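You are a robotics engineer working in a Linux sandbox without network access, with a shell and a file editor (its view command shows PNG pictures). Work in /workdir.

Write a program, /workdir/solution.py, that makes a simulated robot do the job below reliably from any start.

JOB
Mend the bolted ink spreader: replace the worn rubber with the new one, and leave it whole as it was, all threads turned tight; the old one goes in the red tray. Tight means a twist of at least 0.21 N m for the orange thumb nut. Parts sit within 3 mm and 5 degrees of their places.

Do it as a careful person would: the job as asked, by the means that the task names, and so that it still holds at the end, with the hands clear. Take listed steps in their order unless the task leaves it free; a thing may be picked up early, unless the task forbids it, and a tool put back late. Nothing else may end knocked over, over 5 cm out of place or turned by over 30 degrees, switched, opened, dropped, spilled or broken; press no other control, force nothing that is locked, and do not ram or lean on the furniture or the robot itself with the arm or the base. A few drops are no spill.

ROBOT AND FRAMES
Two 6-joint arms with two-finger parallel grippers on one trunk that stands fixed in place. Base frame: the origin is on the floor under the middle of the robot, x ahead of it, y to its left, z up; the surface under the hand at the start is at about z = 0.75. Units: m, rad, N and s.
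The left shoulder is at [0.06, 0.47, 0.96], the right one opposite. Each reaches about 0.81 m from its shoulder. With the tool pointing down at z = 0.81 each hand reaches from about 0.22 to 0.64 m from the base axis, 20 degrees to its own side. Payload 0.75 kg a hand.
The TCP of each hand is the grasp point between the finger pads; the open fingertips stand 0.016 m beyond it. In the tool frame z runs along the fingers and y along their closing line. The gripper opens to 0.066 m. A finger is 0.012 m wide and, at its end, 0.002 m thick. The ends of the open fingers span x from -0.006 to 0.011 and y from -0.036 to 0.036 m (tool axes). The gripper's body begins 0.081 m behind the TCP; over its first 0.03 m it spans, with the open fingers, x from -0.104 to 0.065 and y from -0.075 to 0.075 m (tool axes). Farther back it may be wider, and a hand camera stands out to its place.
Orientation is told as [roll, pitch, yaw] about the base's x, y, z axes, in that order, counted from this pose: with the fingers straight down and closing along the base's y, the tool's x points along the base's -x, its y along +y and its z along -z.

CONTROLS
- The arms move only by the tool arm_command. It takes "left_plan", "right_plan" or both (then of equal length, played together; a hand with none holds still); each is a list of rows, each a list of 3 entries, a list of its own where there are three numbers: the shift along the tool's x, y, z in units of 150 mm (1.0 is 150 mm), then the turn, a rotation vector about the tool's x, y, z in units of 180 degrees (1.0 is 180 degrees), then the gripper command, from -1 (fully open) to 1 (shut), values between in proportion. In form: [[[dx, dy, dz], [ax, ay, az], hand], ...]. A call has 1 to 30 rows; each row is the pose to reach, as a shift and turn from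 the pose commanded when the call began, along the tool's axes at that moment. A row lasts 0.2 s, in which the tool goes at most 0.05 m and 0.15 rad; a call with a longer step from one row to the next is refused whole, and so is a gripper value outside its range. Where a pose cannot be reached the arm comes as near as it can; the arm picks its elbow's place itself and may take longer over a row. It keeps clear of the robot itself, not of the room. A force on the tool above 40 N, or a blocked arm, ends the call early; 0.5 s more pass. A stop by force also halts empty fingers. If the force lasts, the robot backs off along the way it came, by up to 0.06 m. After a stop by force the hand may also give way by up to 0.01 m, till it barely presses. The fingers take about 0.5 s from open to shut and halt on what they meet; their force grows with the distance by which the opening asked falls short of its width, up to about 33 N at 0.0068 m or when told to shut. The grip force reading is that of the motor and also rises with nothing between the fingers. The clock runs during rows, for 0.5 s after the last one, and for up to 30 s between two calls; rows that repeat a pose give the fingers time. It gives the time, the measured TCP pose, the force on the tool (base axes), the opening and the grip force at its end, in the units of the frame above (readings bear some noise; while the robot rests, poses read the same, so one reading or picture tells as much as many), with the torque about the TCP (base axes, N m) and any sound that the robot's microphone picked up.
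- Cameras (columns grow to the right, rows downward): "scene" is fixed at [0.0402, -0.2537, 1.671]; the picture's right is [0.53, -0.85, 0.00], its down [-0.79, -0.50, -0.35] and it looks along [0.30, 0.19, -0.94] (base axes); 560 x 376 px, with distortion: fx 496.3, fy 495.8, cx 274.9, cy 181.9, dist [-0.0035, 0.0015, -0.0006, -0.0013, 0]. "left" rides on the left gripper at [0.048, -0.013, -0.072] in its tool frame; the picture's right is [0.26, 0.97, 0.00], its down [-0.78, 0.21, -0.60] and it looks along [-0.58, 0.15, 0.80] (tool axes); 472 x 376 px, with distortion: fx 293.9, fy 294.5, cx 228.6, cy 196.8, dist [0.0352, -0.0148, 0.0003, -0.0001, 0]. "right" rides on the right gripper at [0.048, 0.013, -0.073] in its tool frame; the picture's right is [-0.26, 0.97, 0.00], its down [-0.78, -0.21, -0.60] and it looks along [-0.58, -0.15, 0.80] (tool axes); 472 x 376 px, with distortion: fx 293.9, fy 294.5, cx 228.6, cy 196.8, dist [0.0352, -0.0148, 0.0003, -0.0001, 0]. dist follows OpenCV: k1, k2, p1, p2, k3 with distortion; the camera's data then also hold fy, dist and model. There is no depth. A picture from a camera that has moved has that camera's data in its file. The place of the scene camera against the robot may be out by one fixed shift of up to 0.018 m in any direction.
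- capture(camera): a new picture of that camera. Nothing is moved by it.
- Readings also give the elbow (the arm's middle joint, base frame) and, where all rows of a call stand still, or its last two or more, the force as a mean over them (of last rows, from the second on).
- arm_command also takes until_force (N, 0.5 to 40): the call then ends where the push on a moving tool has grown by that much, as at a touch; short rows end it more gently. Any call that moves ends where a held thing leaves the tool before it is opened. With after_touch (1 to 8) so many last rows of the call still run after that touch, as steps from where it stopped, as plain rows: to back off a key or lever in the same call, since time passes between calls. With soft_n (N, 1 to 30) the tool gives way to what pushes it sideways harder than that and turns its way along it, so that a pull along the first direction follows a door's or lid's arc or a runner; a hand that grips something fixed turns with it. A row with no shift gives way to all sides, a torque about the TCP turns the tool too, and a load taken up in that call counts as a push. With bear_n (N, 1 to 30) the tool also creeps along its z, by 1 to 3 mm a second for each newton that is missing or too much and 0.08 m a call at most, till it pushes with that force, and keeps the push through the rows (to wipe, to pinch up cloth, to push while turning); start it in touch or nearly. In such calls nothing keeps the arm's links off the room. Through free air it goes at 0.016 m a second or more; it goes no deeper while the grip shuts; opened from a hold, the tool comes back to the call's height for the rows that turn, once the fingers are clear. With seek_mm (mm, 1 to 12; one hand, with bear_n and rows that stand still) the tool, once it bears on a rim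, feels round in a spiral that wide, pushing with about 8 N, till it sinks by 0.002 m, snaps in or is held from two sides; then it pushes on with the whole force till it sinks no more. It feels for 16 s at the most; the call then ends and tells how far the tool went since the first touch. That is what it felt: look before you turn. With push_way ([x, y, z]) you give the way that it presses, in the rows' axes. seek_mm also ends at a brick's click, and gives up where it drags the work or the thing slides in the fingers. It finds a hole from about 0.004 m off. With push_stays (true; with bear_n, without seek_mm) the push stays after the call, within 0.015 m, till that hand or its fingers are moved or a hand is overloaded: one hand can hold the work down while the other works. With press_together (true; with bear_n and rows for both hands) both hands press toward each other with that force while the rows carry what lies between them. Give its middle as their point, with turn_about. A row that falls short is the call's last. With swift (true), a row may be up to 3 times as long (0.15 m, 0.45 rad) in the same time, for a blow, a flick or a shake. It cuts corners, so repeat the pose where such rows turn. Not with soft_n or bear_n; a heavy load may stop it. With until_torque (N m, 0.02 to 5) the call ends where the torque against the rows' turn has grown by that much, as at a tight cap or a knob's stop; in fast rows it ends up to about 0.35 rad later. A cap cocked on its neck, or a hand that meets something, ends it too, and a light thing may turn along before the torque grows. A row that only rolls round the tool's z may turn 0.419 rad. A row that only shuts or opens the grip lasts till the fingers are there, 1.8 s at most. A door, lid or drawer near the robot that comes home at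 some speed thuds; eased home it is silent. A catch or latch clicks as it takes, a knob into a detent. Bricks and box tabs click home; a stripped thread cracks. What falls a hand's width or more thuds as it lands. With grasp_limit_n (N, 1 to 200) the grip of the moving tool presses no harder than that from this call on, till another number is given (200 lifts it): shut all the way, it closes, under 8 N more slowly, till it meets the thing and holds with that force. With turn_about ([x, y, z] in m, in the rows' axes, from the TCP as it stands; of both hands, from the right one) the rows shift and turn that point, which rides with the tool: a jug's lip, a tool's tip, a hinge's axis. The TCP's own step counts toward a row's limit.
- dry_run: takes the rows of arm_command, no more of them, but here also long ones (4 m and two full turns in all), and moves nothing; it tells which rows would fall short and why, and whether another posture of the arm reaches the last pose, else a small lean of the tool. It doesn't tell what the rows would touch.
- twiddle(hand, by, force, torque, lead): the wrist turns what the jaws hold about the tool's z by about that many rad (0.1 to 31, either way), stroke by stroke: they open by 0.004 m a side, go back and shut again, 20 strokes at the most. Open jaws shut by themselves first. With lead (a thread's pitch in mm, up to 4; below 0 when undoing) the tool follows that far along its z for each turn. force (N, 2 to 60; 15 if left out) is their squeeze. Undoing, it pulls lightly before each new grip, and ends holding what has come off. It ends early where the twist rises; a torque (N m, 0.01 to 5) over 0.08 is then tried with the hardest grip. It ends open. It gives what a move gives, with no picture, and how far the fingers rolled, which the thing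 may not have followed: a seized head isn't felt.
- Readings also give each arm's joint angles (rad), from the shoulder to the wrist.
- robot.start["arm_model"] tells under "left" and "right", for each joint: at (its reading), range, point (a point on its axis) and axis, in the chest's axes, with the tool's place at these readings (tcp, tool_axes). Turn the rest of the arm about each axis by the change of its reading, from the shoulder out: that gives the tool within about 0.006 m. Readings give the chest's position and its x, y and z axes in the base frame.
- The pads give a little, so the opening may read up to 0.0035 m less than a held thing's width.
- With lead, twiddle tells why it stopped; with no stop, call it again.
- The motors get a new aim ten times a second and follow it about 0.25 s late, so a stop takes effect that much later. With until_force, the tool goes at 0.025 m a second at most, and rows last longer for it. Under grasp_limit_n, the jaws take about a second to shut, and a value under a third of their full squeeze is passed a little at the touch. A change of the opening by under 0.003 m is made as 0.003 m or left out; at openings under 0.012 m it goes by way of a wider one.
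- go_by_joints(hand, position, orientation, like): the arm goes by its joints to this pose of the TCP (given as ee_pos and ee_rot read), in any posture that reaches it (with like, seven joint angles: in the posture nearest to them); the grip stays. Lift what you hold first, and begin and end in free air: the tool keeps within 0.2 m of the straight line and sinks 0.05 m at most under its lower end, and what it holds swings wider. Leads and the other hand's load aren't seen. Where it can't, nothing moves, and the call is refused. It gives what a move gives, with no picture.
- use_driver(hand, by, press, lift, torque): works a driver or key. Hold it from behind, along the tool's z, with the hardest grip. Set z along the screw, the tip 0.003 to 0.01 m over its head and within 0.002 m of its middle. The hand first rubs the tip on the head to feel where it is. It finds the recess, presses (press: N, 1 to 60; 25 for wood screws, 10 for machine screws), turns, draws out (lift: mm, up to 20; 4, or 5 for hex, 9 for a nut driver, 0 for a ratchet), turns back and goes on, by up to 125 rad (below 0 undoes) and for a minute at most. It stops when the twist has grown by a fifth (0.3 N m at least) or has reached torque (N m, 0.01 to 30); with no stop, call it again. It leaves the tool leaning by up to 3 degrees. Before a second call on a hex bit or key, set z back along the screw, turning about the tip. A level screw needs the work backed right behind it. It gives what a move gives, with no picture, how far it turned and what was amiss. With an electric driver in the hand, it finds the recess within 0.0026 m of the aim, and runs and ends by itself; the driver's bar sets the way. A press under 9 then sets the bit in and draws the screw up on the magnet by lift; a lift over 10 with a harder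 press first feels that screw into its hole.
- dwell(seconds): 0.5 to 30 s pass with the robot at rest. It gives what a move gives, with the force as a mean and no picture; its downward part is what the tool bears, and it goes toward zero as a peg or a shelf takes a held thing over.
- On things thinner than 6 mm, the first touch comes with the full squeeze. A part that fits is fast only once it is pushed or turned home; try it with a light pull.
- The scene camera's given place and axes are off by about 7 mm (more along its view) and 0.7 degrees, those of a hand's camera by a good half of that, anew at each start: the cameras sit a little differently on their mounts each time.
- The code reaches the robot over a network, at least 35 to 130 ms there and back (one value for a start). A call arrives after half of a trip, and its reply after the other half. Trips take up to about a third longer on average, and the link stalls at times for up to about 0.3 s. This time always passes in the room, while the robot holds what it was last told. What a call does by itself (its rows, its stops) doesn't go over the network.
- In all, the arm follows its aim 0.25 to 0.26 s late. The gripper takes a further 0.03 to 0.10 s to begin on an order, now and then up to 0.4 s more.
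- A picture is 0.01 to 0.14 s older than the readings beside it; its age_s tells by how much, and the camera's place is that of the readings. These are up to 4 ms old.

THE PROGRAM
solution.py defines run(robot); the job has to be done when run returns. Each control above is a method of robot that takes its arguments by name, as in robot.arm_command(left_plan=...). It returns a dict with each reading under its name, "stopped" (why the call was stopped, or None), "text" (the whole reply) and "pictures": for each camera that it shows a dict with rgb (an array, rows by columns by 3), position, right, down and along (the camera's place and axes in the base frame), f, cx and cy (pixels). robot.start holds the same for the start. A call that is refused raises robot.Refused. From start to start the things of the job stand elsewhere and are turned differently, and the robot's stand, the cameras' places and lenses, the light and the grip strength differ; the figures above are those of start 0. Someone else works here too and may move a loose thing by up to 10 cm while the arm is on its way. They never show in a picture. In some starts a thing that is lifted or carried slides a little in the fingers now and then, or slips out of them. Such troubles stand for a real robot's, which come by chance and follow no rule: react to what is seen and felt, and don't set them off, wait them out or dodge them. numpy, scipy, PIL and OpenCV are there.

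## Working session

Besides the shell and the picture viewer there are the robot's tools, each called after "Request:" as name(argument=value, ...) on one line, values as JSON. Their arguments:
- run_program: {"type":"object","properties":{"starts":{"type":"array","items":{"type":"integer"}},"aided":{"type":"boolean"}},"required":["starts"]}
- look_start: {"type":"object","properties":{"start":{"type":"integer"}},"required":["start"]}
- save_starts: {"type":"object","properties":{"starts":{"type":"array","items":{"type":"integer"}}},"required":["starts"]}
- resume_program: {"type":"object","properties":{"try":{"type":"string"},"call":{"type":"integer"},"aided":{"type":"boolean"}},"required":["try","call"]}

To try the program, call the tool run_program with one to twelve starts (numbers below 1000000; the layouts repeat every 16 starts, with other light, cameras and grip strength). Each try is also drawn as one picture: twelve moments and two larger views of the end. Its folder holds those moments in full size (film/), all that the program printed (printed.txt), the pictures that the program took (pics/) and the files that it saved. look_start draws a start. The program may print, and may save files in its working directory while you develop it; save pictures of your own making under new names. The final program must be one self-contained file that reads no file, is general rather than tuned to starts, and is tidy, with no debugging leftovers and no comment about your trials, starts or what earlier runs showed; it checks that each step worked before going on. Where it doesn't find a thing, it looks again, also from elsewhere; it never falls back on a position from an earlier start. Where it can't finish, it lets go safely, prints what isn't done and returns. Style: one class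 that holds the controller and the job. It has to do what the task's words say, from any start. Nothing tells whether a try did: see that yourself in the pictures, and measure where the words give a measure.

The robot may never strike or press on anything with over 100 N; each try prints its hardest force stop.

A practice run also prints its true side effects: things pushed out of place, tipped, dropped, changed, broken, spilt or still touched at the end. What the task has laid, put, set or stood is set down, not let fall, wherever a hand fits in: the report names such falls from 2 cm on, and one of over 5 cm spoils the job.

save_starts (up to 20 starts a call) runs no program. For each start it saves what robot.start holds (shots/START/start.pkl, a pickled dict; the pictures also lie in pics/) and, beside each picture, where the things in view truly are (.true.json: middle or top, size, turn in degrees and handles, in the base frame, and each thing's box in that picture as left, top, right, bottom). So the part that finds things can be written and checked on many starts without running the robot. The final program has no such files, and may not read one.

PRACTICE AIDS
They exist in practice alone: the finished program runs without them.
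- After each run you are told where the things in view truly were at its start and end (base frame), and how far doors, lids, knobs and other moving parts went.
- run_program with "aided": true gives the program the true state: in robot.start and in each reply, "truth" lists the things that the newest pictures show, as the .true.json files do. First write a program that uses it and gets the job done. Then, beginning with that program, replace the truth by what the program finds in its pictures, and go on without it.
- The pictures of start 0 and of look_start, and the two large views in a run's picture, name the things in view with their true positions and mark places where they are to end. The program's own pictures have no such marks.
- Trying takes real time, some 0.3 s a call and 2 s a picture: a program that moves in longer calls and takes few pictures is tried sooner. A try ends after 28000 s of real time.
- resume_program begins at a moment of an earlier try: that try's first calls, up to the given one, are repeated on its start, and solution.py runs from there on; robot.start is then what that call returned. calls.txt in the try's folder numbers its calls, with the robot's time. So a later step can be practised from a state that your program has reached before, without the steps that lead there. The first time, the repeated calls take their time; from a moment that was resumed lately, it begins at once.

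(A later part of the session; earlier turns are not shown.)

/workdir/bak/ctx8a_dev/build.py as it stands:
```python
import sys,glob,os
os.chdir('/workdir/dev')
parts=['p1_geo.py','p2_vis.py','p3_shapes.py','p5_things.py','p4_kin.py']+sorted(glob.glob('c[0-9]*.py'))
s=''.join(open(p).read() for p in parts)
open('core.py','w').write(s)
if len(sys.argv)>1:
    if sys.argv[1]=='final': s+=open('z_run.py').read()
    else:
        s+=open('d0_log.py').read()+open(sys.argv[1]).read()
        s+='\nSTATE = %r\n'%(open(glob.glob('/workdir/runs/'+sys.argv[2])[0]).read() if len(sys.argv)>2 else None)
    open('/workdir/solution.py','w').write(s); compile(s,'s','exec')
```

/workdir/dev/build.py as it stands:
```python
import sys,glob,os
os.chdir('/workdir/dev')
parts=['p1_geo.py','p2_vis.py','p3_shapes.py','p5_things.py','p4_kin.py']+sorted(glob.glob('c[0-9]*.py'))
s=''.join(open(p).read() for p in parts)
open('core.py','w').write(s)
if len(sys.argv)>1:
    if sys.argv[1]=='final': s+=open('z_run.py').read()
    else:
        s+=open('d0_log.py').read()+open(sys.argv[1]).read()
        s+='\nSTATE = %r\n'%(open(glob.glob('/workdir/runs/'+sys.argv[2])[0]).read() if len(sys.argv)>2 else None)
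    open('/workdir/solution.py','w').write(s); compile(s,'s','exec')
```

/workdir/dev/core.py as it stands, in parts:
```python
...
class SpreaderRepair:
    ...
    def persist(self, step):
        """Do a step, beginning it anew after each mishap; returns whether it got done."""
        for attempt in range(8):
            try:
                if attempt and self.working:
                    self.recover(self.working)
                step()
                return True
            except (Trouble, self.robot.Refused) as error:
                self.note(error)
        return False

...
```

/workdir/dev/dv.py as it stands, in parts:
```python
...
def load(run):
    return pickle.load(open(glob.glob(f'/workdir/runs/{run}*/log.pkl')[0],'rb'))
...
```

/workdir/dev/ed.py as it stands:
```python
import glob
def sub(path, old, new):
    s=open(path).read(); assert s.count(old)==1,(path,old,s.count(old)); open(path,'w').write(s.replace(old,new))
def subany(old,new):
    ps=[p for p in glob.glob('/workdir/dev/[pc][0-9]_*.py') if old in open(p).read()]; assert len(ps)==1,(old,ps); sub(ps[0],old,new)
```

```bash
cd /workdir/runs; for f in 01[3-9]*/dev.txt 02*/dev.txt; do grep -B3 "TROUBLE.*\(left the tool\|not well in\|not gripped\)" $f | grep -v "^--" | grep -v "arm_command {}" | cut -c1-130 | sed "s|^|${f%%/*} |"; done | head -90; grep -h Mishap 023*/printed.txt | cut -c1-140
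```

```text
016_start21 [239 414s] move [ 2.  2. 90.] r [ 1.2   1.    1.7   8.33 -7.64 -6.88] q6 -0.78 F [ 1.2  0.  -0.6] M [ 0.02 -0.09  0.02] w 27.0 16.
016_start21 [240 416s] move [  1. -60.  88.] r [ 0.69 -0.33  1.    0.27  1.58  0.28] q6 -0.88 F [ 0.3  0.2 -0.7] M [ 0.02 -0.07 -0.01] w 27.0 
016_start21 [241 416s]   held thumb nut None [-0.16 -0.08 19.52] up [ -0.19   0.16 -57.3 ] err [ 0.38 -0.07 -0.79] tilt 7
016_start21 [241 416s] TROUBLE the thumb nut is not well in the hand
016_start21 [243 419s] move [  1. -60.  88.] r [ 0.33  0.41  0.6   0.82 -1.12 -1.24] q6 -0.87 F [0.6 1.4 0.2] M [ 0.02 -0.01 -0.02] w 27.0 15.
016_start21 [244 419s]   held thumb nut None [-0.16 -0.08 19.52] up [ -0.19   0.16 -57.3 ] err [-0.95 -0.33 -0.19] tilt 7
016_start21 [244 419s] TROUBLE the thumb nut is not well in the hand
016_start30 [196 372s] move [-102.   30.   88.] r [-0.83 -2.52 -2.13 -5.74  0.68 -3.77] q6 -0.48 F [ 0.2  0.1 -2.2] M [ 0.04  0.04 -0.02] w 23
016_start30 [197 372s]   held clamp bar 0.94 0.67 [ 4.11 -0.18 17.9 ] up [  0.01   0.1  -57.3 ] err [ 0.44  0.03 -1.05] tilt 0
016_start30 [198 374s] TROUBLE the right arm was stopped: stopped in row 6 (right hand): the held thing left the tool; the commanded pose is n
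021_start39 [152 335s]   held new rubber 0.95 0.62 [ 2.26  0.07 22.3 ] up [  0.18   0.04 -57.3 ] err [ 0.58 -1.35  0.34] tilt 0
021_start39 [152 335s]   sight spreader 0.94 0.54 1.00 [ 1.13 -0.78 -0.36] [-0.23  0.09 -0.25] err [ 0.18 -1.78 -0.11] tilt 0
021_start39 [153 338s] TROUBLE the left arm was stopped: stopped in row 6 (left hand): the held thing left the tool; the commanded pose is now
024_start36 [255 526s] move [57.  1. 52.] r [-0.83  0.52  0.15 -1.06  3.06  5.54] q6 -0.70 F [ 0.5 -0.2 -1.3] M [-0.02  0.05  0.  ] w 51.7 0.0
024_start36 [256 528s] shut r [55.46  3.33 54.71] q6 -0.70 F [-0.8 -2.   0. ] M [0.01 0.02 0.01] w 39.8 9.0
024_start36 [257 531s] TROUBLE the right arm was stopped: stopped in row 5 (right hand): the held thing left the tool; the commanded pose is n
024_start42 [115 223s] move [-21.  25.  90.] r [-0.88 -1.46 -3.89 -2.08  8.61  1.45] q6 -0.74 F [-1.6 -1.1 -2.1] M [ 0.02 -0.06  0.03] w 23.0 
024_start42 [116 223s]   held clamp bar 0.90 0.50 [23.42  0.   18.26] up [ -0.3   -0.69 -57.3 ] err [ 0.79 -0.43 -0.33] tilt 5
024_start42 [117 225s] TROUBLE the right arm was stopped: stopped in row 6 (right hand): the held thing left the tool; the commanded pose is n
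024_start42 [141 263s]   sight clamp bar 0.98 0.68 1.00 [-102.03   29.22   -1.21] [  0.01  -0.77 -27.88] 
024_start42 [142 264s] shut r [-100.68   32.17   17.01] q6 -0.19 F [0.7 1.1 0.5] M [-0.18  0.17 -0.06] w 23.7 33.0
024_start42 [143 266s] TROUBLE the right arm was stopped: stopped in row 6 (right hand): the held thing left the tool; the commanded pose is n
024_start42 [158 290s]   sight clamp bar 0.96 0.66 1.00 [-97.7   28.07  -1.02] [ -0.29  -0.26 -24.91] err [ 1.29  1.1  -1.02] tilt 180
024_start42 [159 292s] shut r [-98.86  26.17  15.91] q6 2.88 F [ 1.   1.5 -0.4] M [-0.04  0.08 -0.03] w 23.7 32.7
024_start42 [160 294s] TROUBLE the right arm was stopped: stopped in row 7 (right hand): the held thing left the tool; the commanded pose is n
024_start43 [205 396s] move [-11.  -2.  83.] r [ 0.78  0.22  1.97 -0.3   0.    3.27] q6 2.33 F [-2.6 -3.4 -1.2] M [-0.03  0.04  0.  ] w 43.7 3
024_start43 [210 403s] settle x5 r [ 0.01 -0.44 -0.51 -1.94  0.4  -1.73] q6 2.33 F [ 1.1 -0.3 -0.5] M [-0.05  0.04  0.02] w 43.7 32.9
024_start43 [216 413s] TROUBLE the right arm was stopped: stopped in row 4 (right hand): the held thing left the tool; the commanded pose is n
028_start42 [383 841s]   sight clamp bar 0.97 0.72 1.00 [30.75 38.67 25.64] [-1.28 -0.82 -0.36] err [ 0.68  1.78 -6.37] tilt 90
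028_start42 [384 843s] shut r [30.77 36.6  59.07] q6 2.29 F [ 0.8  2.  -0.3] M [-0.01 -0.02 -0.01] w 9.3 33.1
028_start42 [385 845s] TROUBLE the right arm was stopped: stopped in row 6 (right hand): the held thing left the tool; the commanded pose is n
Mishap: the left arm was stopped: stopped in row 4 (left hand): the held thing left the tool; the commanded pose is now the measured one
Mishap: the thumb nut does not go over the posts
Mishap: the thumb nut has moved
Mishap: the thumb nut binds before it is down
Mishap: the thumb nut does not go over the posts
Mishap: the thumb nut does not go over the posts
```

```bash
cd /workdir/dev; python3 - <<'E'
from ed import *
subany('for attempt in range(8):\n            try:','for attempt in range(12):\n            try:')
E
python3 build.py e22.py; cp -r /workdir/dev /workdir/bak/ctx8b_dev
```

```text
(no output)
```

Request:
run_program(starts=[112,113,114,115,116,117,118,119], aided=true)

```text
start 112: the program ran to its end; ended at 701 s after 408 calls; force stops 0; side effects: none; picture: runs/029_start112/film.png
truly, at the start (base frame, m): new rubber middle [0.386, 0.071, 0.768], turned 19.0 degrees; clamp bar middle [0.405, -0.11, 0.789], turned -90.0 degrees; orange thumb nut middle [0.405, -0.11, 0.802], turned -90.0 degrees; worn rubber middle [0.394, -0.11, 0.779], turned -90.0 degrees; red tray top [0.395, -0.35, 0.754], turned -100.0 degrees; spares board middle [0.387, 0.143, 0.758], turned -95.0 degrees; spreader handle middle [0.436, -0.11, 0.783], turned -90.0 degrees; spreader jig middle [0.425, -0.11, 0.762], turned -90.0 degrees; spreader leaflet middle [0.612, -0.134, 0.883], turned -90.0 degrees; red tray middle [0.395, -0.35, 0.764], turned -100.0 degrees; foam offcut middle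 [0.635, 0.144, 0.752], its own corners [[0.558, 0.225, 0.752], [0.545, 0.082, 0.752], [0.709, 0.087, 0.752], [0.726, 0.184, 0.752]], 100% lying open; flowered cloth middle [0.643, 0.211, 0.753], its own corners [[0.535, 0.325, 0.753], [0.525, 0.122, 0.751], [0.739, 0.18, 0.756], [0.715, 0.272, 0.752]], 100% lying open; cloth scrap middle [0.526, 0.308, 0.751], its own corners [[0.499, 0.354, 0.751], [0.504, 0.291, 0.751], [0.543, 0.264, 0.751], [0.563, 0.324, 0.751]], 100% lying open
truly, at the end (base frame, m): new rubber middle [0.395, -0.109, 0.779], turned -91.0 degrees; clamp bar middle [0.404, -0.109, 0.789], turned -91.0 degrees; orange thumb nut middle [0.405, -0.11, 0.802], turned -107.0 degrees; worn rubber middle [0.395, -0.348, 0.758], turned -9.0 degrees; red tray top [0.395, -0.35, 0.754], turned -100.0 degrees; red tray middle [0.395, -0.35, 0.764], turned -100.0 degrees; rubber band middle [0.458, -0.531, 0.751], turned -90.0 degrees; cord offcut middle [0.511, -0.532, 0.752]; rubber band middle [0.48, -0.605, 0.754], turned -90.0 degrees; rubber band middle [0.482, -0.601, 0.752], turned -90.0 degrees; rubber band middle [0.489, -0.6, 0.755], turned -90.0 degrees; rubber band middle [0.488, -0.599, 0.751], turned -90.0 degrees; jar lid middle [0.564, -0.576, 0.813], turned -90.0 degrees; masking tape wad middle [0.432, -0.665, 0.758], turned -115.0 degrees; cardboard sheet middle [0.375, -0.69, 0.752], turned -90.0 degrees; cloth scrap middle [0.526, 0.308, 0.751], its own corners [[0.499, 0.354, 0.751], [0.504, 0.291, 0.751], [0.543, 0.264, 0.751], [0.563, 0.324, 0.751]], 100% lying open
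129 dropped worn rubber (array([ -10., -238.,    8.]), 0)
158 dropped new rubber (array([-23., 131.,  13.]), 21)
218 dropped clamp bar (array([-72.,  37.,   5.]), 0)
274 dropped thumb nut (array([-101.,  -78.,    8.]), 0)
283 the thumb nut has moved
The spreader is mended and the worn rubber lies in the red tray.
calls 408 clock 701.3 real 1522

start 113: the program ran to its end; ended at 697 s after 404 calls; force stops 0; side effects: none; picture: runs/029_start113/film.png
truly, at the start (base frame, m): new rubber middle [0.403, 0.328, 0.768], turned -170.0 degrees; clamp bar middle [0.405, 0.04, 0.789], turned -90.0 degrees; orange thumb nut middle [0.405, 0.04, 0.802], turned -90.0 degrees; worn rubber middle [0.394, 0.04, 0.779], turned -90.0 degrees; red tray top [0.385, -0.17, 0.754], turned -94.0 degrees; spreader handle middle [0.436, 0.04, 0.783], turned -90.0 degrees; spreader jig middle [0.425, 0.04, 0.762], turned -90.0 degrees; spares board middle [0.379, 0.325, 0.758], turned -90.0 degrees; red tray middle [0.385, -0.17, 0.764], turned -94.0 degrees; spreader leaflet middle [0.617, 0.011, 0.883], turned -91.0 degrees; foam offcut middle [0.635, 0.294, 0.752], its own corners [[0.558, 0.375, 0.752], [0.545, 0.232, 0.752], [0.709, 0.237, 0.752], [0.726, 0.334, 0.752]], 100% lying open
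truly, at the end (base frame, m): new rubber middle [0.395, 0.041, 0.779], turned -91.0 degrees; clamp bar middle [0.405, 0.041, 0.789], turned -91.0 degrees; orange thumb nut middle [0.405, 0.04, 0.802], turned -130.0 degrees; worn rubber middle [0.385, -0.17, 0.758], turned -5.0 degrees; red tray top [0.385, -0.171, 0.754], turned -94.0 degrees; cardboard sheet middle [0.375, -0.54, 0.752], turned -90.0 degrees; masking tape wad middle [0.432, -0.515, 0.758], turned -115.0 degrees; rubber band middle [0.458, -0.381, 0.751], turned -90.0 degrees; bottle cap middle [0.554, -0.553, 0.89], turned -162.0 degrees; rubber band middle [0.48, -0.455, 0.754], turned -90.0 degrees; rubber band middle [0.482, -0.451, 0.752], turned -90.0 degrees; rubber band middle [0.489, -0.45, 0.755], turned -90.0 degrees; rubber band middle [0.488, -0.449, 0.751], turned -90.0 degrees; cardboard disc middle [0.483, -0.51, 0.751], turned -90.0 degrees; jar lid middle [0.564, -0.426, 0.813], turned -90.0 degrees; cloth scrap middle [0.526, 0.458, 0.751], its own corners [[0.499, 0.504, 0.751], [0.504, 0.441, 0.751], [0.543, 0.414, 0.751], [0.563, 0.474, 0.751]], 100% lying open
95 dropped clamp bar (array([ 0.,  0., 39.]), 0)
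158 dropped worn rubber (array([  21., -149.,   32.]), 15)
204 dropped new rubber (array([-17., 192.,  13.]), 0)
249 the clamp bar has moved
268 dropped clamp bar (array([-78.,  16.,   5.]), 180)
The spreader is mended and the worn rubber lies in the red tray.
calls 404 clock 697.4 real 1390

start 114: the program ran to its end; ended at 887 s after 410 calls; force stops 0; side effects: none; picture: runs/029_start114/film.png
truly, at the start (base frame, m): new rubber middle [0.263, 0.303, 0.77], turned 101.0 degrees; clamp bar middle [0.355, -0.01, 0.789], turned -90.0 degrees; orange thumb nut middle [0.355, -0.01, 0.802], turned -90.0 degrees; worn rubber middle [0.344, -0.01, 0.779], turned -90.0 degrees; red tray top [0.352, -0.236, 0.754], turned -86.0 degrees; red tray middle [0.352, -0.236, 0.764], turned -86.0 degrees; spreader leaflet middle [0.566, -0.042, 0.883], turned -91.0 degrees; spreader handle middle [0.386, -0.01, 0.783], turned -90.0 degrees; spreader jig middle [0.375, -0.01, 0.762], turned -90.0 degrees; spares board middle [0.346, 0.233, 0.758], turned -91.0 degrees; rubber band middle [0.408, -0.431, 0.751], turned -90.0 degrees; cord offcut middle [0.461, -0.432, 0.752]; jar lid middle [0.514, -0.476, 0.813], turned -90.0 degrees; pigment jar middle [0.514, -0.476, 0.784], turned -90.0 degrees; foam offcut middle [0.585, 0.244, 0.752], its own corners [[0.508, 0.325, 0.752], [0.495, 0.182, 0.752], [0.659, 0.187, 0.752], [0.676, 0.284, 0.752]], 100% lying open; rubber band middle [0.439, -0.5, 0.755], turned -90.0 degrees
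truly, at the end (base frame, m): new rubber middle [0.344, -0.009, 0.779], turned -90.0 degrees; clamp bar middle [0.228, -0.086, 0.755], turned -92.0 degrees; orange thumb nut middle [0.255, 0.067, 0.758], turned -97.0 degrees; worn rubber middle [0.352, -0.232, 0.758], turned -175.0 degrees; red tray top [0.352, -0.236, 0.754], turned -86.0 degrees; rubber band middle [0.408, -0.431, 0.751], turned -90.0 degrees; masking tape wad middle [0.382, -0.565, 0.758], turned -115.0 degrees; rubber band middle [0.43, -0.505, 0.754], turned -90.0 degrees; jar lid middle [0.514, -0.476, 0.813], turned -90.0 degrees; bottle cap middle [0.504, -0.603, 0.89], turned -162.0 degrees; rubber band middle [0.432, -0.501, 0.752], turned -90.0 degrees; rubber band middle [0.439, -0.5, 0.755], turned -90.0 degrees; rubber band middle [0.438, -0.499, 0.751], turned -90.0 degrees; cardboard sheet middle [0.325, -0.59, 0.752], turned -90.0 degrees; cord offcut middle [0.461, -0.432, 0.752]; cardboard disc middle [0.433, -0.56, 0.751], turned -90.0 degrees
68 dropped thumb nut (array([-66.,  51.,   8.]), 0)
151 dropped worn rubber (array([  -3., -222.,    8.]), 0)
210 dropped clamp bar (array([-96., -24.,   5.]), 0)
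229 the clamp bar is not between the fingers
247 something is in the way to the clamp bar
263 something is in the way to the clamp bar
282 the fingers do not get down beside the clamp bar
303 the fingers do not get down beside the clamp bar
321 the fingers do not get down beside the clamp bar
338 the fingers do not get down beside the clamp bar
355 something is in the way to the clamp bar
373 the fingers do not get down beside the clamp bar
387 something is in the way to the clamp bar
406 the fingers do not get down beside the clamp bar
Not done: put the clamp bar on; screw the thumb nut on tight; check the whole spreader
calls 410 clock 887.4 real 1555

start 115: the program ran to its end; ended at 796 s after 448 calls; force stops 0; side effects: none; picture: runs/029_start115/film.png
truly, at the start (base frame, m): new rubber middle [0.293, 0.338, 0.769], turned -47.0 degrees; clamp bar middle [0.355, 0.04, 0.789], turned -90.0 degrees; orange thumb nut middle [0.355, 0.04, 0.802], turned -90.0 degrees; worn rubber middle [0.344, 0.04, 0.779], turned -90.0 degrees; red tray top [0.35, -0.154, 0.754], turned -82.0 degrees; red tray middle [0.35, -0.154, 0.764], turned -82.0 degrees; spreader handle middle [0.386, 0.04, 0.783], turned -90.0 degrees; spreader jig middle [0.375, 0.04, 0.762], turned -90.0 degrees; spreader leaflet middle [0.585, 0.01, 0.883], turned -90.0 degrees; rubber band middle [0.408, -0.381, 0.751], turned -90.0 degrees; spares board middle [0.366, 0.281, 0.758], turned -91.0 degrees; cord offcut middle [0.461, -0.382, 0.752]; jar lid middle [0.514, -0.426, 0.813], turned -90.0 degrees; pigment jar middle [0.514, -0.426, 0.784], turned -90.0 degrees; rubber band middle [0.439, -0.45, 0.755], turned -90.0 degrees; rubber band middle [0.438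, -0.449, 0.751], turned -90.0 degrees
truly, at the end (base frame, m): new rubber middle [0.345, 0.04, 0.779], turned -91.0 degrees; clamp bar middle [0.355, 0.041, 0.789], turned -90.0 degrees; orange thumb nut middle [0.355, 0.04, 0.802], turned -139.0 degrees; worn rubber middle [0.349, -0.156, 0.758], turned -172.0 degrees; red tray top [0.351, -0.154, 0.754], turned -82.0 degrees; bottle cap middle [0.504, -0.553, 0.89], turned -162.0 degrees; masking tape wad middle [0.382, -0.515, 0.758], turned -115.0 degrees; cardboard sheet middle [0.325, -0.54, 0.752], turned -90.0 degrees; rubber band middle [0.408, -0.381, 0.751], turned -90.0 degrees; rubber band middle [0.43, -0.455, 0.754], turned -90.0 degrees; rubber band middle [0.432, -0.451, 0.752], turned -90.0 degrees; rubber band middle [0.439, -0.45, 0.755], turned -90.0 degrees; rubber band middle [0.438, -0.449, 0.751], turned -90.0 degrees; jar lid middle [0.514, -0.426, 0.813], turned -90.0 degrees; cardboard disc middle [0.433, -0.51, 0.751], turned -90.0 degrees; spares board middle [0.366, 0.281, 0.758], turned -91.0 degrees
66 dropped thumb nut (array([-103.,   78.,    8.]), 0)
131 dropped worn rubber (array([-10.,   0.,  47.]), 17)
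201 dropped new rubber (array([-61., 210.,  21.]), 6)
264 dropped clamp bar (array([-77., -29.,   5.]), 0)
319 dropped thumb nut (array([-85.,  73.,   8.]), 0)
355 the thumb nut does not get down to its place on the spreader
The spreader is mended and the worn rubber lies in the red tray.
calls 448 clock 795.9 real 1710

start 116: the program ran to its end; ended at 1007 s after 465 calls; force stops 0; side effects: none; picture: runs/029_start116/film.png
truly, at the start (base frame, m): new rubber middle [0.337, 0.268, 0.769], turned -141.0 degrees; clamp bar middle [0.405, -0.01, 0.789], turned -90.0 degrees; orange thumb nut middle [0.405, -0.01, 0.802], turned -90.0 degrees; worn rubber middle [0.394, -0.01, 0.779], turned -90.0 degrees; red tray top [0.369, -0.204, 0.754], turned -87.0 degrees; spares board middle [0.38, 0.27, 0.758], turned -87.0 degrees; red tray middle [0.369, -0.204, 0.764], turned -87.0 degrees; spreader handle middle [0.436, -0.01, 0.783], turned -90.0 degrees; spreader jig middle [0.425, -0.01, 0.762], turned -90.0 degrees; spreader leaflet middle [0.615, -0.044, 0.883], turned -88.0 degrees; cloth scrap middle [0.526, 0.408, 0.751], its own corners [[0.499, 0.454, 0.751], [0.504, 0.391, 0.751], [0.543, 0.364, 0.751], [0.563, 0.424, 0.751]], 100% lying open; foam offcut middle [0.635, 0.244, 0.752], its own corners [[0.558, 0.325, 0.752], [0.545, 0.182, 0.752], [0.709, 0.187, 0.752], [0.726, 0.284, 0.752]], 100% lying open; flowered cloth middle [0.643, 0.311, 0.753], its own corners [[0.535, 0.425, 0.753], [0.525, 0.222, 0.751], [0.739, 0.28, 0.756], [0.715, 0.372, 0.752]], 100% lying open; rubber band middle [0.458, -0.431, 0.751], turned -90.0 degrees
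truly, at the end (base frame, m): new rubber middle [0.394, -0.01, 0.779], turned -91.0 degrees; clamp bar middle [0.405, -0.01, 0.789], turned -91.0 degrees; orange thumb nut middle [0.405, -0.01, 0.802], turned -101.0 degrees; worn rubber middle [0.371, -0.202, 0.758], turned -177.0 degrees; red tray top [0.369, -0.204, 0.754], turned -87.0 degrees; cardboard sheet middle [0.375, -0.59, 0.752], turned -90.0 degrees; rubber band middle [0.458, -0.431, 0.751], turned -90.0 degrees; masking tape wad middle [0.432, -0.565, 0.758], turned -115.0 degrees; spares board middle [0.38, 0.27, 0.758], turned -87.0 degrees; rubber band middle [0.48, -0.505, 0.754], turned -90.0 degrees; rubber band middle [0.482, -0.501, 0.752], turned -90.0 degrees; rubber band middle [0.489, -0.5, 0.755], turned -90.0 degrees; rubber band middle [0.488, -0.499, 0.751], turned -90.0 degrees; bottle cap middle [0.554, -0.603, 0.89], turned -162.0 degrees; cloth scrap middle [0.526, 0.408, 0.751], its own corners [[0.499, 0.454, 0.751], [0.504, 0.391, 0.751], [0.543, 0.364, 0.751], [0.563, 0.424, 0.751]], 100% lying open; cord offcut middle [0.511, -0.432, 0.752]
101 dropped clamp bar (array([-100.,   25.,    5.]), 0)
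137 dropped worn rubber (array([ -34., -192.,    8.]), 0)
196 the clamp bar is not between the fingers
235 dropped clamp bar (array([-16.,  -1.,  46.]), 100)
The spreader is mended and the worn rubber lies in the red tray.
calls 465 clock 1007.3 real 2173

start 117: the program ran to its end; ended at 1576 s after 583 calls; force stops 1, the hardest at 46 N; side effects: none; picture: runs/029_start117/film.png
truly, at the start (base frame, m): new rubber middle [0.456, 0.138, 0.768], turned 10.0 degrees; clamp bar middle [0.405, -0.11, 0.789], turned -90.0 degrees; orange thumb nut middle [0.405, -0.11, 0.802], turned -90.0 degrees; worn rubber middle [0.394, -0.11, 0.779], turned -90.0 degrees; red tray top [0.401, -0.307, 0.754], turned -98.0 degrees; spreader handle middle [0.436, -0.11, 0.783], turned -90.0 degrees; spreader jig middle [0.425, -0.11, 0.762], turned -90.0 degrees; spares board middle [0.391, 0.188, 0.758], turned -87.0 degrees; red tray middle [0.401, -0.307, 0.764], turned -98.0 degrees; spreader leaflet middle [0.635, -0.14, 0.883], turned -90.0 degrees; foam offcut middle [0.635, 0.144, 0.752], its own corners [[0.558, 0.225, 0.752], [0.545, 0.082, 0.752], [0.709, 0.087, 0.752], [0.726, 0.184, 0.752]], 100% lying open; flowered cloth middle [0.643, 0.212, 0.753], its own corners [[0.535, 0.325, 0.753], [0.525, 0.122, 0.751], [0.739, 0.18, 0.756], [0.715, 0.272, 0.752]], 100% lying open; cloth scrap middle [0.526, 0.308, 0.751], its own corners [[0.499, 0.354, 0.751], [0.504, 0.291, 0.751], [0.543, 0.264, 0.751], [0.563, 0.324, 0.751]], 100% lying open; rubber band middle [0.459, -0.531, 0.751], turned -90.0 degrees
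truly, at the end (base frame, m): new rubber middle [0.396, -0.109, 0.779], turned -90.0 degrees; clamp bar middle [0.406, -0.11, 0.789], turned -90.0 degrees; orange thumb nut middle [0.429, -0.058, 0.794], turned -53.0 degrees; worn rubber middle [0.405, -0.308, 0.758], turned -8.0 degrees; red tray top [0.401, -0.307, 0.754], turned -98.0 degrees; red tray middle [0.401, -0.307, 0.764], turned -98.0 degrees; rubber band middle [0.459, -0.531, 0.751], turned -90.0 degrees; cord offcut middle [0.511, -0.532, 0.752]; spares board middle [0.391, 0.188, 0.758], turned -87.0 degrees; rubber band middle [0.48, -0.605, 0.754], turned -90.0 degrees; rubber band middle [0.482, -0.601, 0.752], turned -90.0 degrees; rubber band middle [0.489, -0.6, 0.755], turned -90.0 degrees; rubber band middle [0.488, -0.599, 0.751], turned -90.0 degrees; jar lid middle [0.564, -0.576, 0.813], turned -90.0 degrees; masking tape wad middle [0.432, -0.665, 0.758], turned -115.0 degrees; cardboard sheet middle [0.375, -0.69, 0.752], turned -90.0 degrees
66 dropped thumb nut (array([-100.,  -76.,    8.]), 0)
139 dropped worn rubber (array([   0., -198.,    8.]), 0)
159 dropped new rubber (array([-73., 147.,  16.]), 2)
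217 dropped clamp bar (array([-14.,  10.,  45.]), 46)
336 the clamp bar is nowhere to be seen
437 the clamp bar is nowhere to be seen
443 the clamp bar is not where it was
457 the fingers do not get down beside the clamp bar
467 the clamp bar is not where it was
473 the clamp bar is not where it was
480 the clamp bar is not where it was
504 the right arm was stopped: stopped in row 3 (right hand): the force on the tool passed its limit at 46 N (the readings are from after the stop); the c
557 dropped thumb nut (array([24., 52., 44.]), 24)
561 the thumb nut is out of reach
563 the thumb nut is out of reach
565 the thumb nut is out of reach
567 the thumb nut is out of reach
569 the thumb nut is out of reach
571 the thumb nut is out of reach
573 the thumb nut is out of reach
575 the thumb nut is out of reach
577 the thumb nut is out of reach
579 the thumb nut is out of reach
581 the thumb nut is out of reach
Not done: screw the thumb nut on tight; check the whole spreader
calls 583 clock 1575.7 real 2977

start 118: the program ran to its end; ended at 554 s after 306 calls; force stops 0; side effects: none; picture: runs/029_start118/film.png
truly, at the start (base frame, m): new rubber middle [0.343, 0.328, 0.771], turned -124.0 degrees; clamp bar middle [0.355, 0.04, 0.789], turned -90.0 degrees; orange thumb nut middle [0.355, 0.04, 0.802], turned -90.0 degrees; worn rubber middle [0.344, 0.04, 0.779], turned -90.0 degrees; red tray top [0.33, -0.185, 0.754], turned -81.0 degrees; spreader handle middle [0.386, 0.04, 0.783], turned -90.0 degrees; spreader jig middle [0.375, 0.04, 0.762], turned -90.0 degrees; red tray middle [0.33, -0.185, 0.764], turned -81.0 degrees; spares board middle [0.352, 0.289, 0.758], turned -88.0 degrees; spreader leaflet middle [0.585, 0.01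, 0.883], turned -90.0 degrees; foam offcut middle [0.585, 0.294, 0.752], its own corners [[0.508, 0.375, 0.752], [0.495, 0.232, 0.752], [0.659, 0.237, 0.752], [0.676, 0.334, 0.752]], 100% lying open; flowered cloth middle [0.593, 0.362, 0.753], its own corners [[0.485, 0.475, 0.753], [0.475, 0.272, 0.751], [0.689, 0.33, 0.756], [0.665, 0.422, 0.752]], 100% lying open; cloth scrap middle [0.476, 0.458, 0.751], its own corners [[0.449, 0.504, 0.751], [0.454, 0.441, 0.751], [0.493, 0.414, 0.751], [0.513, 0.474, 0.751]], 100% lying open; rubber band middle [0.408, -0.381, 0.751], turned -90.0 degrees; cord offcut middle [0.461, -0.382, 0.752]; jar lid middle [0.514, -0.426, 0.813], turned -90.0 degrees
truly, at the end (base frame, m): new rubber middle [0.345, 0.04, 0.779], turned -91.0 degrees; clamp bar middle [0.355, 0.041, 0.789], turned -91.0 degrees; orange thumb nut middle [0.355, 0.04, 0.802], turned -143.0 degrees; worn rubber middle [0.33, -0.185, 0.758], turned -171.0 degrees; red tray top [0.33, -0.185, 0.754], turned -81.0 degrees; bottle cap middle [0.504, -0.553, 0.89], turned -162.0 degrees; masking tape wad middle [0.382, -0.515, 0.758], turned -115.0 degrees; cardboard sheet middle [0.325, -0.54, 0.752], turned -90.0 degrees; rubber band middle [0.408, -0.381, 0.751], turned -90.0 degrees; rubber band middle [0.43, -0.455, 0.754], turned -90.0 degrees; rubber band middle [0.432, -0.451, 0.752], turned -90.0 degrees; rubber band middle [0.439, -0.45, 0.755], turned -90.0 degrees; jar lid middle [0.514, -0.426, 0.813], turned -90.0 degrees; rubber band middle [0.438, -0.449, 0.751], turned -90.0 degrees; spares board middle [0.351, 0.289, 0.758], turned -88.0 degrees; cardboard disc middle [0.433, -0.51, 0.751], turned -90.0 degrees
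60 dropped thumb nut (array([-89.,  65.,   8.]), 0)
142 dropped new rubber (array([-31., 181.,  18.]), 5)
206 the thumb nut has moved
The spreader is mended and the worn rubber lies in the red tray.
calls 306 clock 554.0 real 1179

start 119: the program ran to its end; ended at 951 s after 557 calls; force stops 0; side effects: none; picture: runs/029_start119/film.png
truly, at the start (base frame, m): new rubber middle [0.396, 0.272, 0.77], turned 68.0 degrees; clamp bar middle [0.455, 0.04, 0.789], turned -90.0 degrees; orange thumb nut middle [0.455, 0.04, 0.802], turned -90.0 degrees; worn rubber middle [0.444, 0.04, 0.779], turned -90.0 degrees; red tray top [0.436, -0.19, 0.754], turned -72.0 degrees; red tray middle [0.436, -0.19, 0.764], turned -72.0 degrees; spreader handle middle [0.486, 0.04, 0.783], turned -90.0 degrees; spares board middle [0.436, 0.278, 0.758], turned -91.0 degrees; spreader jig middle [0.475, 0.04, 0.762], turned -90.0 degrees; spreader leaflet middle [0.685, 0.01, 0.883], turned -90.0 degrees; rubber band middle [0.509, -0.381, 0.751], turned -90.0 degrees; cloth scrap middle [0.576, 0.458, 0.751], its own corners [[0.549, 0.504, 0.751], [0.554, 0.441, 0.751], [0.593, 0.414, 0.751], [0.613, 0.474, 0.751]], 100% lying open; foam offcut middle [0.685, 0.294, 0.752], its own corners [[0.608, 0.375, 0.752], [0.595, 0.232, 0.752], [0.759, 0.237, 0.752], [0.776, 0.334, 0.752]], 100% lying open; flowered cloth middle [0.693, 0.362, 0.753], its own corners [[0.585, 0.475, 0.753], [0.575, 0.272, 0.751], [0.789, 0.33, 0.756], [0.765, 0.422, 0.752]], 100% lying open; cord offcut middle [0.561, -0.382, 0.752]
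truly, at the end (base frame, m): new rubber middle [0.445, 0.041, 0.779], turned -91.0 degrees; clamp bar middle [0.456, 0.041, 0.789], turned -91.0 degrees; orange thumb nut middle [0.455, 0.04, 0.802], turned -122.0 degrees; worn rubber middle [0.435, -0.189, 0.758], turned 18.0 degrees; red tray top [0.436, -0.189, 0.754], turned -72.0 degrees; cardboard sheet middle [0.425, -0.54, 0.752], turned -90.0 degrees; masking tape wad middle [0.482, -0.515, 0.758], turned -115.0 degrees; spares board middle [0.436, 0.278, 0.758], turned -91.0 degrees; rubber band middle [0.509, -0.381, 0.751], turned -90.0 degrees; rubber band middle [0.53, -0.455, 0.754], turned -90.0 degrees; rubber band middle [0.532, -0.451, 0.752], turned -90.0 degrees; rubber band middle [0.539, -0.45, 0.755], turned -90.0 degrees; rubber band middle [0.538, -0.449, 0.751], turned -90.0 degrees; bottle cap middle [0.604, -0.553, 0.89], turned -162.0 degrees; cardboard disc middle [0.533, -0.51, 0.751], turned -90.0 degrees; cord offcut middle [0.561, -0.382, 0.752]
135 dropped worn rubber (array([  18., -129.,   37.]), 9)
181 dropped new rubber (array([-60.,  70.,  17.]), 3)
217 the new rubber does not get down to its place on the spreader
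264 dropped clamp bar (array([-73.,  18.,   5.]), 180)
276 the fingers do not get down beside the clamp bar
312 the clamp bar does not get down to its place on the spreader
334 the clamp bar does not get down to its place on the spreader
357 the clamp bar does not get down to its place on the spreader
410 dropped thumb nut (array([-103.,   82.,    8.]), 0)
444 the thumb nut does not get down to its place on the spreader
The spreader is mended and the worn rubber lies in the red tray.
calls 557 clock 951.0 real 2025
```

```bash
cd /workdir; awk '{n=substr($1,2)+0} n>=200 && n<=284' runs/029_start114/dev.txt | cut -c1-190 | head -70
```

```text
[201 387s] move [-99. -23.  32.] l [ 2.4   0.95 -0.97  2.13  0.89  0.95] q6 -2.80 F [ 0.3  1.1 -1.1] M [-0.13 -0.03  0.02] w 39.7 0.2
[202 388s] settle x1 l [ 0.4  -1.11 -0.2  -4.21 -1.5   0.88] q6 -2.81 F [ 2.4 -5.4 -1.2] M [ 0.13  0.04 -0.04] w 39.7 0.2
[203 390s] move [-99. -23.  18.] l [-0.65  0.91  3.85  3.44  0.55  1.9 ] q6 -2.81 F [-1.4  4.3  0. ] M [-0.11 -0.04  0.01] w 39.7 0.0
[205 392s] settle x2 l [ 0.05 -0.23 -0.98 -1.69 -1.64  0.64] q6 -2.81 F [-1.5  2.3 -1.3] M [-0.11 -0.01  0.03] w 39.7 0.1
[206 392s]   sight clamp bar 0.98 0.70 1.00 [-99.56 -26.75   0.43] [ 0.01 -0.18  0.22] err [-0.57 -1.76  0.43] tilt 0
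[207 394s] shut l [-99.35 -23.22  17.14] q6 -2.81 F [-0.3  1.1 -0.2] M [-0.04 -0.04 -0.02] w 23.6 33.1
[210 400s] DROP ('clamp bar', 8) tool [-99.07 -22.68  86.42] w 0.0 lies (array([-96., -24.,   5.]), 0)
[210 400s] TROUBLE dropped clamp bar (array([-96., -24.,   5.]), 0)
[214 412s] move [-52. 443. 237.] l [-1.2  -1.48 -1.32 -8.23 -0.4  -1.47] q6 0.35 F [-1.8  0.7 -0.4] M [ 0.01 -0.07 -0.02] w 40.1 0.0
[215 418s] move [-99. -26. 145.] r [  0.92  -3.46  -7.52 -21.64  -0.49   2.9 ] q6 1.39 F [0.2 0.1 0. ] M [-0.06  0.02  0.  ] w 40.1 0.0
[216 418s]   sight clamp bar 0.85 0.83 1.00 [-96.12 -21.66   0.27] [ 0.04 -2.67 -4.85] err [-0.35  2.35  0.27] tilt 0
[216 418s] PLAN clamp bar -> spreader ('right', array([ 0. , -3. , 17.5]), array([ 0.,  0., -1.]), array([-0.,  1.,  0.]))
[217 425s] move [ -53. -435.  239.] r [-1.91  2.16 -1.79 23.11  0.3   0.79] q6 -0.41 F [-1.1 -0.8 -0.4] M [ 0.04 -0.02 -0.03] w 40.1 0.0
[218 430s] move [ -6.  30. 125.] l [-0.55  2.86 -9.32 25.55  4.86 -3.86] q6 0.28 F [-1.9  0.6 -0.7] M [-0.03 -0.03  0.02] w 40.1 0.0
[219 430s]   sight spreader 0.77 0.64 1.00 [ 1.14  0.85 -0.08] [-0.18 -1.81 -0.29] err [ 1.07 -0.2   1.18] tilt 0
[220 433s] move [-52. 443. 237.] l [ -1.     0.38  -0.87 -29.13  -5.76  -2.3 ] q6 0.38 F [0.3 0.1 0.6] M [0.04 0.03 0.01] w 40.1 0.0
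[222 443s] move [-96. -15.  86.] r [ 1.2  -2.74 -1.54 -8.03  0.44  1.95] q6 2.83 F [ 0.7  1.5 -0.7] M [-0.06  0.02  0.  ] w 40.1 0.1
[223 443s]   sight clamp bar 0.90 0.74 1.00 [-95.72 -20.57   0.9 ] [ 0.27 -0.73 -4.91] err [0.21 3.41 0.9 ] tilt 0
[225 446s] move [-96. -24.  32.] r [ 2.41  2.86  0.76  5.8  -0.02 -1.87] q6 2.80 F [ 0.8  0.8 -0.6] M [-0.03 -0.01  0.04] w 40.1 0.1
[226 447s] settle x1 r [ 0.9   1.15 -0.67 -0.33  1.08 -5.77] q6 2.80 F [-0.5  1.1 -0.9] M [ 0.08 -0.06 -0.02] w 40.1 0.0
[227 449s] move [-96. -24.  18.] r [ 0.31  1.03  7.95  3.52 -5.13  9.16] q6 2.79 F [-0.3 -0.9  9.8] M [-0.19  0.33  0.02] w 40.3 0.6
[228 450s] settle x1 r [ 0.99  2.6   8.11 15.15 -7.68  9.1 ] q6 2.79 F [-2.  -4.4 16.6] M [-0.2   0.48  0.12] w 40.3 0.7
[229 450s]   sight clamp bar NONE
[229 450s] TROUBLE the clamp bar is not between the fingers
[232 455s] move [-93. -21.  87.] r [ -4.45  -3.03 -14.97 -21.35  14.35  -2.87] q6 2.80 F [ 1.4  2.7 -0.6] M [-0.13  0.09  0.01] w 52.2 0.0
[233 457s] move [-93. -21.  87.] r [-1.27 -2.11 -1.33 -4.16  1.48  5.46] q6 2.79 F [ 0.2 -0.1 -0.8] M [ 0.05 -0.01  0.  ] w 52.2 0.1
[235 469s] move [-75.   1. 145.] r [ 0.52  0.64 -0.52  6.97 -3.45 -0.47] q6 -2.82 F [ 1.   1.4 -0.4] M [-0.11  0.02  0.02] w 52.2 0.1
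[236 469s]   sight clamp bar 0.85 0.68 1.00 [-127.01  -73.55    0.88] [-0.39  2.69 -1.95] err [0.23 2.48 0.88] tilt 0
[236 469s] PLAN clamp bar -> spreader ('right', array([ 0. , -3. , 17.5]), array([ 0.,  0., -1.]), array([-0.,  1.,  0.]))
[238 482s] move [ -53. -435.  239.] r [-0.26 -0.29 -1.57  3.59  2.    2.02] q6 -0.40 F [-0.7  0.5 -1.7] M [-0.01 -0.09 -0.02] w 52.2 0.0
[239 486s] move [ -5.  30. 125.] l [ 2.54  3.79 -9.61 28.85  1.65  2.63] q6 0.28 F [-2.   3.4 -0.5] M [-0.08 -0.1   0.02] w 40.1 0.0
[240 486s]   sight spreader 0.79 0.65 1.00 [ 1.08  0.71 -0.12] [-0.12 -1.86 -0.34] err [ 0.98 -0.4   1.16] tilt 0
[241 490s] move [-52. 443. 237.] l [ -4.77  -1.28  -2.41 -28.01  -4.74  -1.27] q6 0.37 F [-1.4  0.5  0.3] M [ 0.05 -0.02 -0.01] w 40.1 0.0
[243 498s] move [-126.  -66.   86.] r [-0.12 -0.96 -1.79 -5.84 -2.52  2.3 ] q6 2.71 F [ 0.7  3.2 -1.2] M [-0.1  -0.01  0.04] w 52.2 0.1
[244 498s]   sight clamp bar 0.90 0.72 1.00 [-128.38  -71.79    0.79] [ 0.29  0.95 -2.06] err [-1.3   4.18  0.79] tilt 0
[246 502s] move [-128.  -75.   32.] r [ 1.08  2.26  9.16  3.1   2.96 -3.78] q6 2.73 F [0.9 0.4 1.3] M [-0.12  0.05 -0.03] w 40.3 0.1
[247 502s] settle x1 r [ 0.69  1.51  8.69  1.15  3.64 -3.6 ] q6 2.73 F [0.7 1.  1.7] M [-0.09  0.06 -0.05] w 40.3 0.1
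[247 502s] TROUBLE something is in the way to the clamp bar
[250 507s] move [-128.  -74.   87.] r [ -0.67  -1.76  -6.04 -15.92   7.5    1.08] q6 2.73 F [ 1.5  2.1 -0.5] M [-0.11  0.08 -0.01] w 52.2 0.2
[251 508s] move [-128.  -74.   87.] r [-0.28  0.68  0.75  2.79 -1.1  -1.77] q6 2.74 F [ 1.1  0.9 -1.6] M [ 0.05 -0.04  0.01] w 52.2 0.0
[253 518s] move [-102.  -87.  145.] r [ 0.49 -0.09 -0.06 -0.04  0.57  0.84] q6 -1.54 F [ 1.3  1.8 -0.8] M [-0.11  0.05 -0.01] w 52.2 0.0
[254 518s]   sight clamp bar 0.82 0.82 1.00 [-127.1   -73.5     1.44] [-1.58  1.19 -1.7 ] err [0.01 2.63 1.44] tilt 0
[254 518s] PLAN clamp bar -> spreader ('right', array([ 0. ,  3. , 17.5]), array([ 0.,  0., -1.]), array([-0., -1.,  0.]))
[255 528s] move [ -53. -435.  239.] r [-2.38  0.8  -0.61 19.9   3.51  0.77] q6 -0.41 F [-1.3 -0.1 -1.1] M [ 0.02 -0.04  0.03] w 52.2 0.0
[256 532s] move [ -5.  30. 125.] l [ 0.8   2.87 -6.81 26.54  4.44 -2.61] q6 0.28 F [-2.5  4.9 -1. ] M [-0.1  -0.06  0.01] w 40.1 0.1
[257 532s]   sight spreader 0.79 0.65 1.00 [ 1.35  0.84 -0.02] [-0.18 -2.24 -0.32] err [ 1.02 -0.22  1.47] tilt 0
[258 536s] move [-52. 443. 237.] l [ -0.5    0.2   -4.34 -21.39  -1.31   0.13] q6 0.37 F [ 1.8 -0.9  0.4] M [ 0.02 -0.03 -0.01] w 40.1 0.0
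[259 540s] move [-127.  -80.   85.] r [  2.65  -3.3   -5.36 -21.46  -2.9    3.42] q6 -0.41 F [ 0.4 -1.7 -0.4] M [ 0.02 -0.01  0.03] w 52.2 0.1
[260 540s]   sight clamp bar 0.88 0.80 1.00 [-127.98  -73.11    0.32] [-0.48 -0.26 -2.01] err [-1.    2.93  0.32] tilt 0
[262 542s] move [-128.  -70.   32.] r [  1.3   -2.44  11.89 -11.16   2.18  -1.56] q6 -0.37 F [-0.3  0.   1.7] M [-0.11  0.06 -0.02] w 40.3 0.0
[263 543s] settle x1 r [  1.27  -2.45  11.66 -10.7    2.01  -1.55] q6 -0.37 F [ 0.4 -0.5  0.8] M [-0.08  0.05 -0.01] w 40.3 0.1
[263 543s] TROUBLE something is in the way to the clamp bar
[266 548s] move [-127.  -72.   86.] r [ -1.48  -2.74  -6.36 -10.66   5.52   2.83] q6 -0.38 F [ 0.6  2.4 -1.1] M [0.02 0.01 0.  ] w 52.2 0.0
[267 549s] move [-127.  -72.   86.] r [-0.34 -1.04 -0.12 -4.33  0.82  0.95] q6 -0.37 F [ 0.   0.8 -0.7] M [-0.02 -0.04  0.01] w 52.2 0.0
[268 553s] move [-102.  -88.  145.] r [-0.07  0.43 -0.14  3.66  3.56 -5.58] q6 -1.54 F [ 0.5  0.4 -1.6] M [ 0.1   0.01 -0.03] w 52.2 0.1
[269 553s]   sight clamp bar 0.82 0.82 1.00 [-127.13  -72.9     1.62] [-1.38  1.22 -1.76] err [-0.02  3.22  1.62] tilt 0
[269 553s] PLAN clamp bar -> spreader ('right', array([  0. , -23. ,  17.5]), array([ 0.,  0., -1.]), array([-0.,  1.,  0.]))
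[270 562s] move [ -53. -435.  239.] r [-1.93  0.92 -1.7  16.38  2.7   4.68] q6 -0.41 F [-2.4 -0.2 -1.4] M [-0.02 -0.19  0.03] w 52.2 0.0
[271 566s] move [ -5.  30. 125.] l [ 0.17  3.69 -8.62 25.74  5.57 -2.01] q6 0.28 F [-1.2  1.6 -1.2] M [ 0.06  0.01 -0.03] w 40.1 0.0
[272 566s]   sight spreader 0.80 0.66 1.00 [ 1.05  0.75 -0.04] [-0.1  -1.91 -0.32] err [ 0.92 -0.36  1.28] tilt 0
[273 570s] move [-52. 443. 237.] l [ -2.04  -0.89  -0.84 -27.09  -8.22   2.01] q6 0.37 F [ 0.5  0.1 -1.2] M [ 0.03 -0.02  0.  ] w 40.1 0.1
[275 579s] move [-127.  -85.   85.] r [ 0.87 -0.91  0.26 -8.2  -9.87  1.34] q6 2.74 F [ 0.  -0.2  0.3] M [-0.1   0.09 -0.04] w 52.2 0.0
[276 579s]   sight clamp bar 0.91 0.60 1.00 [-128.57  -71.73    0.88] [ 0.42  0.74 -2.12] err [-1.51  4.23  0.88] tilt 0
[278 582s] move [-129.  -95.   32.] r [ 1.14  2.43  6.33 -5.41 -2.56 -0.43] q6 2.72 F [0.4 0.8 1.4] M [-0.11  0.    0.03] w 40.3 0.0
[279 583s] settle x1 r [ 1.23  2.64  5.91 -4.35 -2.86 -0.62] q6 2.72 F [-0.3  0.4  1.6] M [-0.14  0.01  0.06] w 40.3 0.0
[280 584s] move [-129.  -95.   18.] r [ 1.28  2.29 19.74 -5.52 -2.69  0.18] q6 2.72 F [0.6 0.3 2.1] M [-0.11  0.01  0.04] w 40.3 0.2
[281 584s] settle x1 r [ 1.18  2.01 19.61 -5.75 -2.61  0.15] q6 2.72 F [0.4 0.5 1.7] M [-0.1   0.02  0.02] w 40.3 0.0
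[282 584s]   sight clamp bar 0.92 0.61 1.00 [-128.73  -71.7    -0.35] [ 0.1   0.53 -1.99] err [-1.68  4.29 -0.35] tilt 0
[282 584s] TROUBLE the fingers do not get down beside the clamp bar
```

```bash
cd /workdir/dev; cat > t46.py <<'E'
from dv import *
L={n:(c,k,r) for n,c,k,r in load('029_start114')}
for n in (225,246,262,278,280):
    c,k,r=L[n]; print(n,[l for l in r['text'].split('\n') if l and not l.startswith(('left_','chest','clock','right_grip','right_t','right_c'))], [k for k in r if not k.startswith(('left_','right_'))] if n==225 else '')
E
python3 t46.py; awk '{n=substr($1,2)+0} n>=284' ../runs/029_start114/dev.txt | grep PLAN | cut -c1-170
```

```text
225 ['right_ee_pos: [0.257, -0.0222, 0.7831]', 'right_ee_rot: [0.051, 0.044, -1.602]', 'right_joint angles: [1.169, 0.672, 0.0, 1.522, -0.04, 0.888, 2.796]', 'right_elbow: [0.1511, -0.255, 1.1581]', "right joints allow a turn about the tool's z of: [0.175, -5.76]"] ['stopped', 'text', 'clock', "right joints allow a turn about the tool's z of", 'chest position', 'chest axes', 'truth']
246 ['right_ee_pos: [0.225, -0.0753, 0.7912]', 'right_ee_rot: [0.019, 0.04, -1.553]', 'right_joint angles: [1.176, 0.506, 0.0, 1.806, -0.002, 0.784, 2.73]', 'right_elbow: [0.136, -0.2881, 1.193]', "right hand out of reach, approached as far as the arm can: row 4 (row 4: the arm would meet the robot's body; short by 0.008 m and 0.0 rad)", "right joints allow a turn about the tool's z of: [0.0, 0.0]"] 
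262 ['right_ee_pos: [0.2248, -0.0747, 0.7934]', 'right_ee_rot: [-0.04, -0.014, 1.592]', 'right_joint angles: [1.19, 0.511, 0.0, 1.787, -0.044, 0.817, -0.372]', 'right_elbow: [0.134, -0.286, 1.193]', "right hand out of reach, approached as far as the arm can: row 4 (row 4: the arm would meet the robot's body; short by 0.013 m and 0.017 rad)", "right joints allow a turn about the tool's z of: [0.0, 0.0]"] 
278 ['right_ee_pos: [0.2242, -0.0951, 0.7884]', 'right_ee_rot: [0.028, 0.033, -1.55]', 'right_joint angles: [1.164, 0.469, 0.0, 1.888, -0.016, 0.74, 2.724]', 'right_elbow: [0.1348, -0.2959, 1.2001]', "right hand out of reach, approached as far as the arm can: row 4 (row 4: the arm would meet the robot's body; short by 0.006 m and 0.0 rad)", "right joints allow a turn about the tool's z of: [0.0, 0.0]"] 
280 ['right_ee_pos: [0.2241, -0.0954, 0.7881]', 'right_ee_rot: [0.028, 0.033, -1.549]', 'right_joint angles: [1.164, 0.471, 0.0, 1.888, -0.016, 0.738, 2.724]', 'right_elbow: [0.1348, -0.2959, 1.2001]', "right hand out of reach, approached as far as the arm can: row 1 (row 1: the arm would meet the robot's body; short by 0.014 m and 0.017 rad)", "right joints allow a turn about the tool's z of: [0.0, 0.0]"] 
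[289 602s] PLAN clamp bar -> spreader ('right', array([  0. , -27. ,  17.5]), array([ 0.,  0., -1.]), array([-0., -1.,  0.]))
[308 641s] PLAN clamp bar -> spreader ('right', array([ 0. , 23. , 17.5]), array([ 0.,  0., -1.]), array([-0., -1.,  0.]))
[326 676s] PLAN clamp bar -> spreader ('right', array([ 0. , 27. , 17.5]), array([ 0.,  0., -1.]), array([-0.,  1.,  0.]))
[344 724s] PLAN clamp bar -> spreader ('right', array([  0. , -43. ,  17.5]), array([ 0.,  0., -1.]), array([-0.,  1.,  0.]))
[361 771s] PLAN clamp bar -> spreader ('right', array([ 0. , 43. , 17.5]), array([ 0.,  0., -1.]), array([-0., -1.,  0.]))
[378 807s] PLAN clamp bar -> spreader ('right', array([ 0. , -7. , 17.5]), array([ 0.,  0., -1.]), array([-0., -1.,  0.]))
[393 841s] PLAN clamp bar -> spreader ('right', array([ 0. ,  7. , 17.5]), array([ 0.,  0., -1.]), array([-0.,  1.,  0.]))
```

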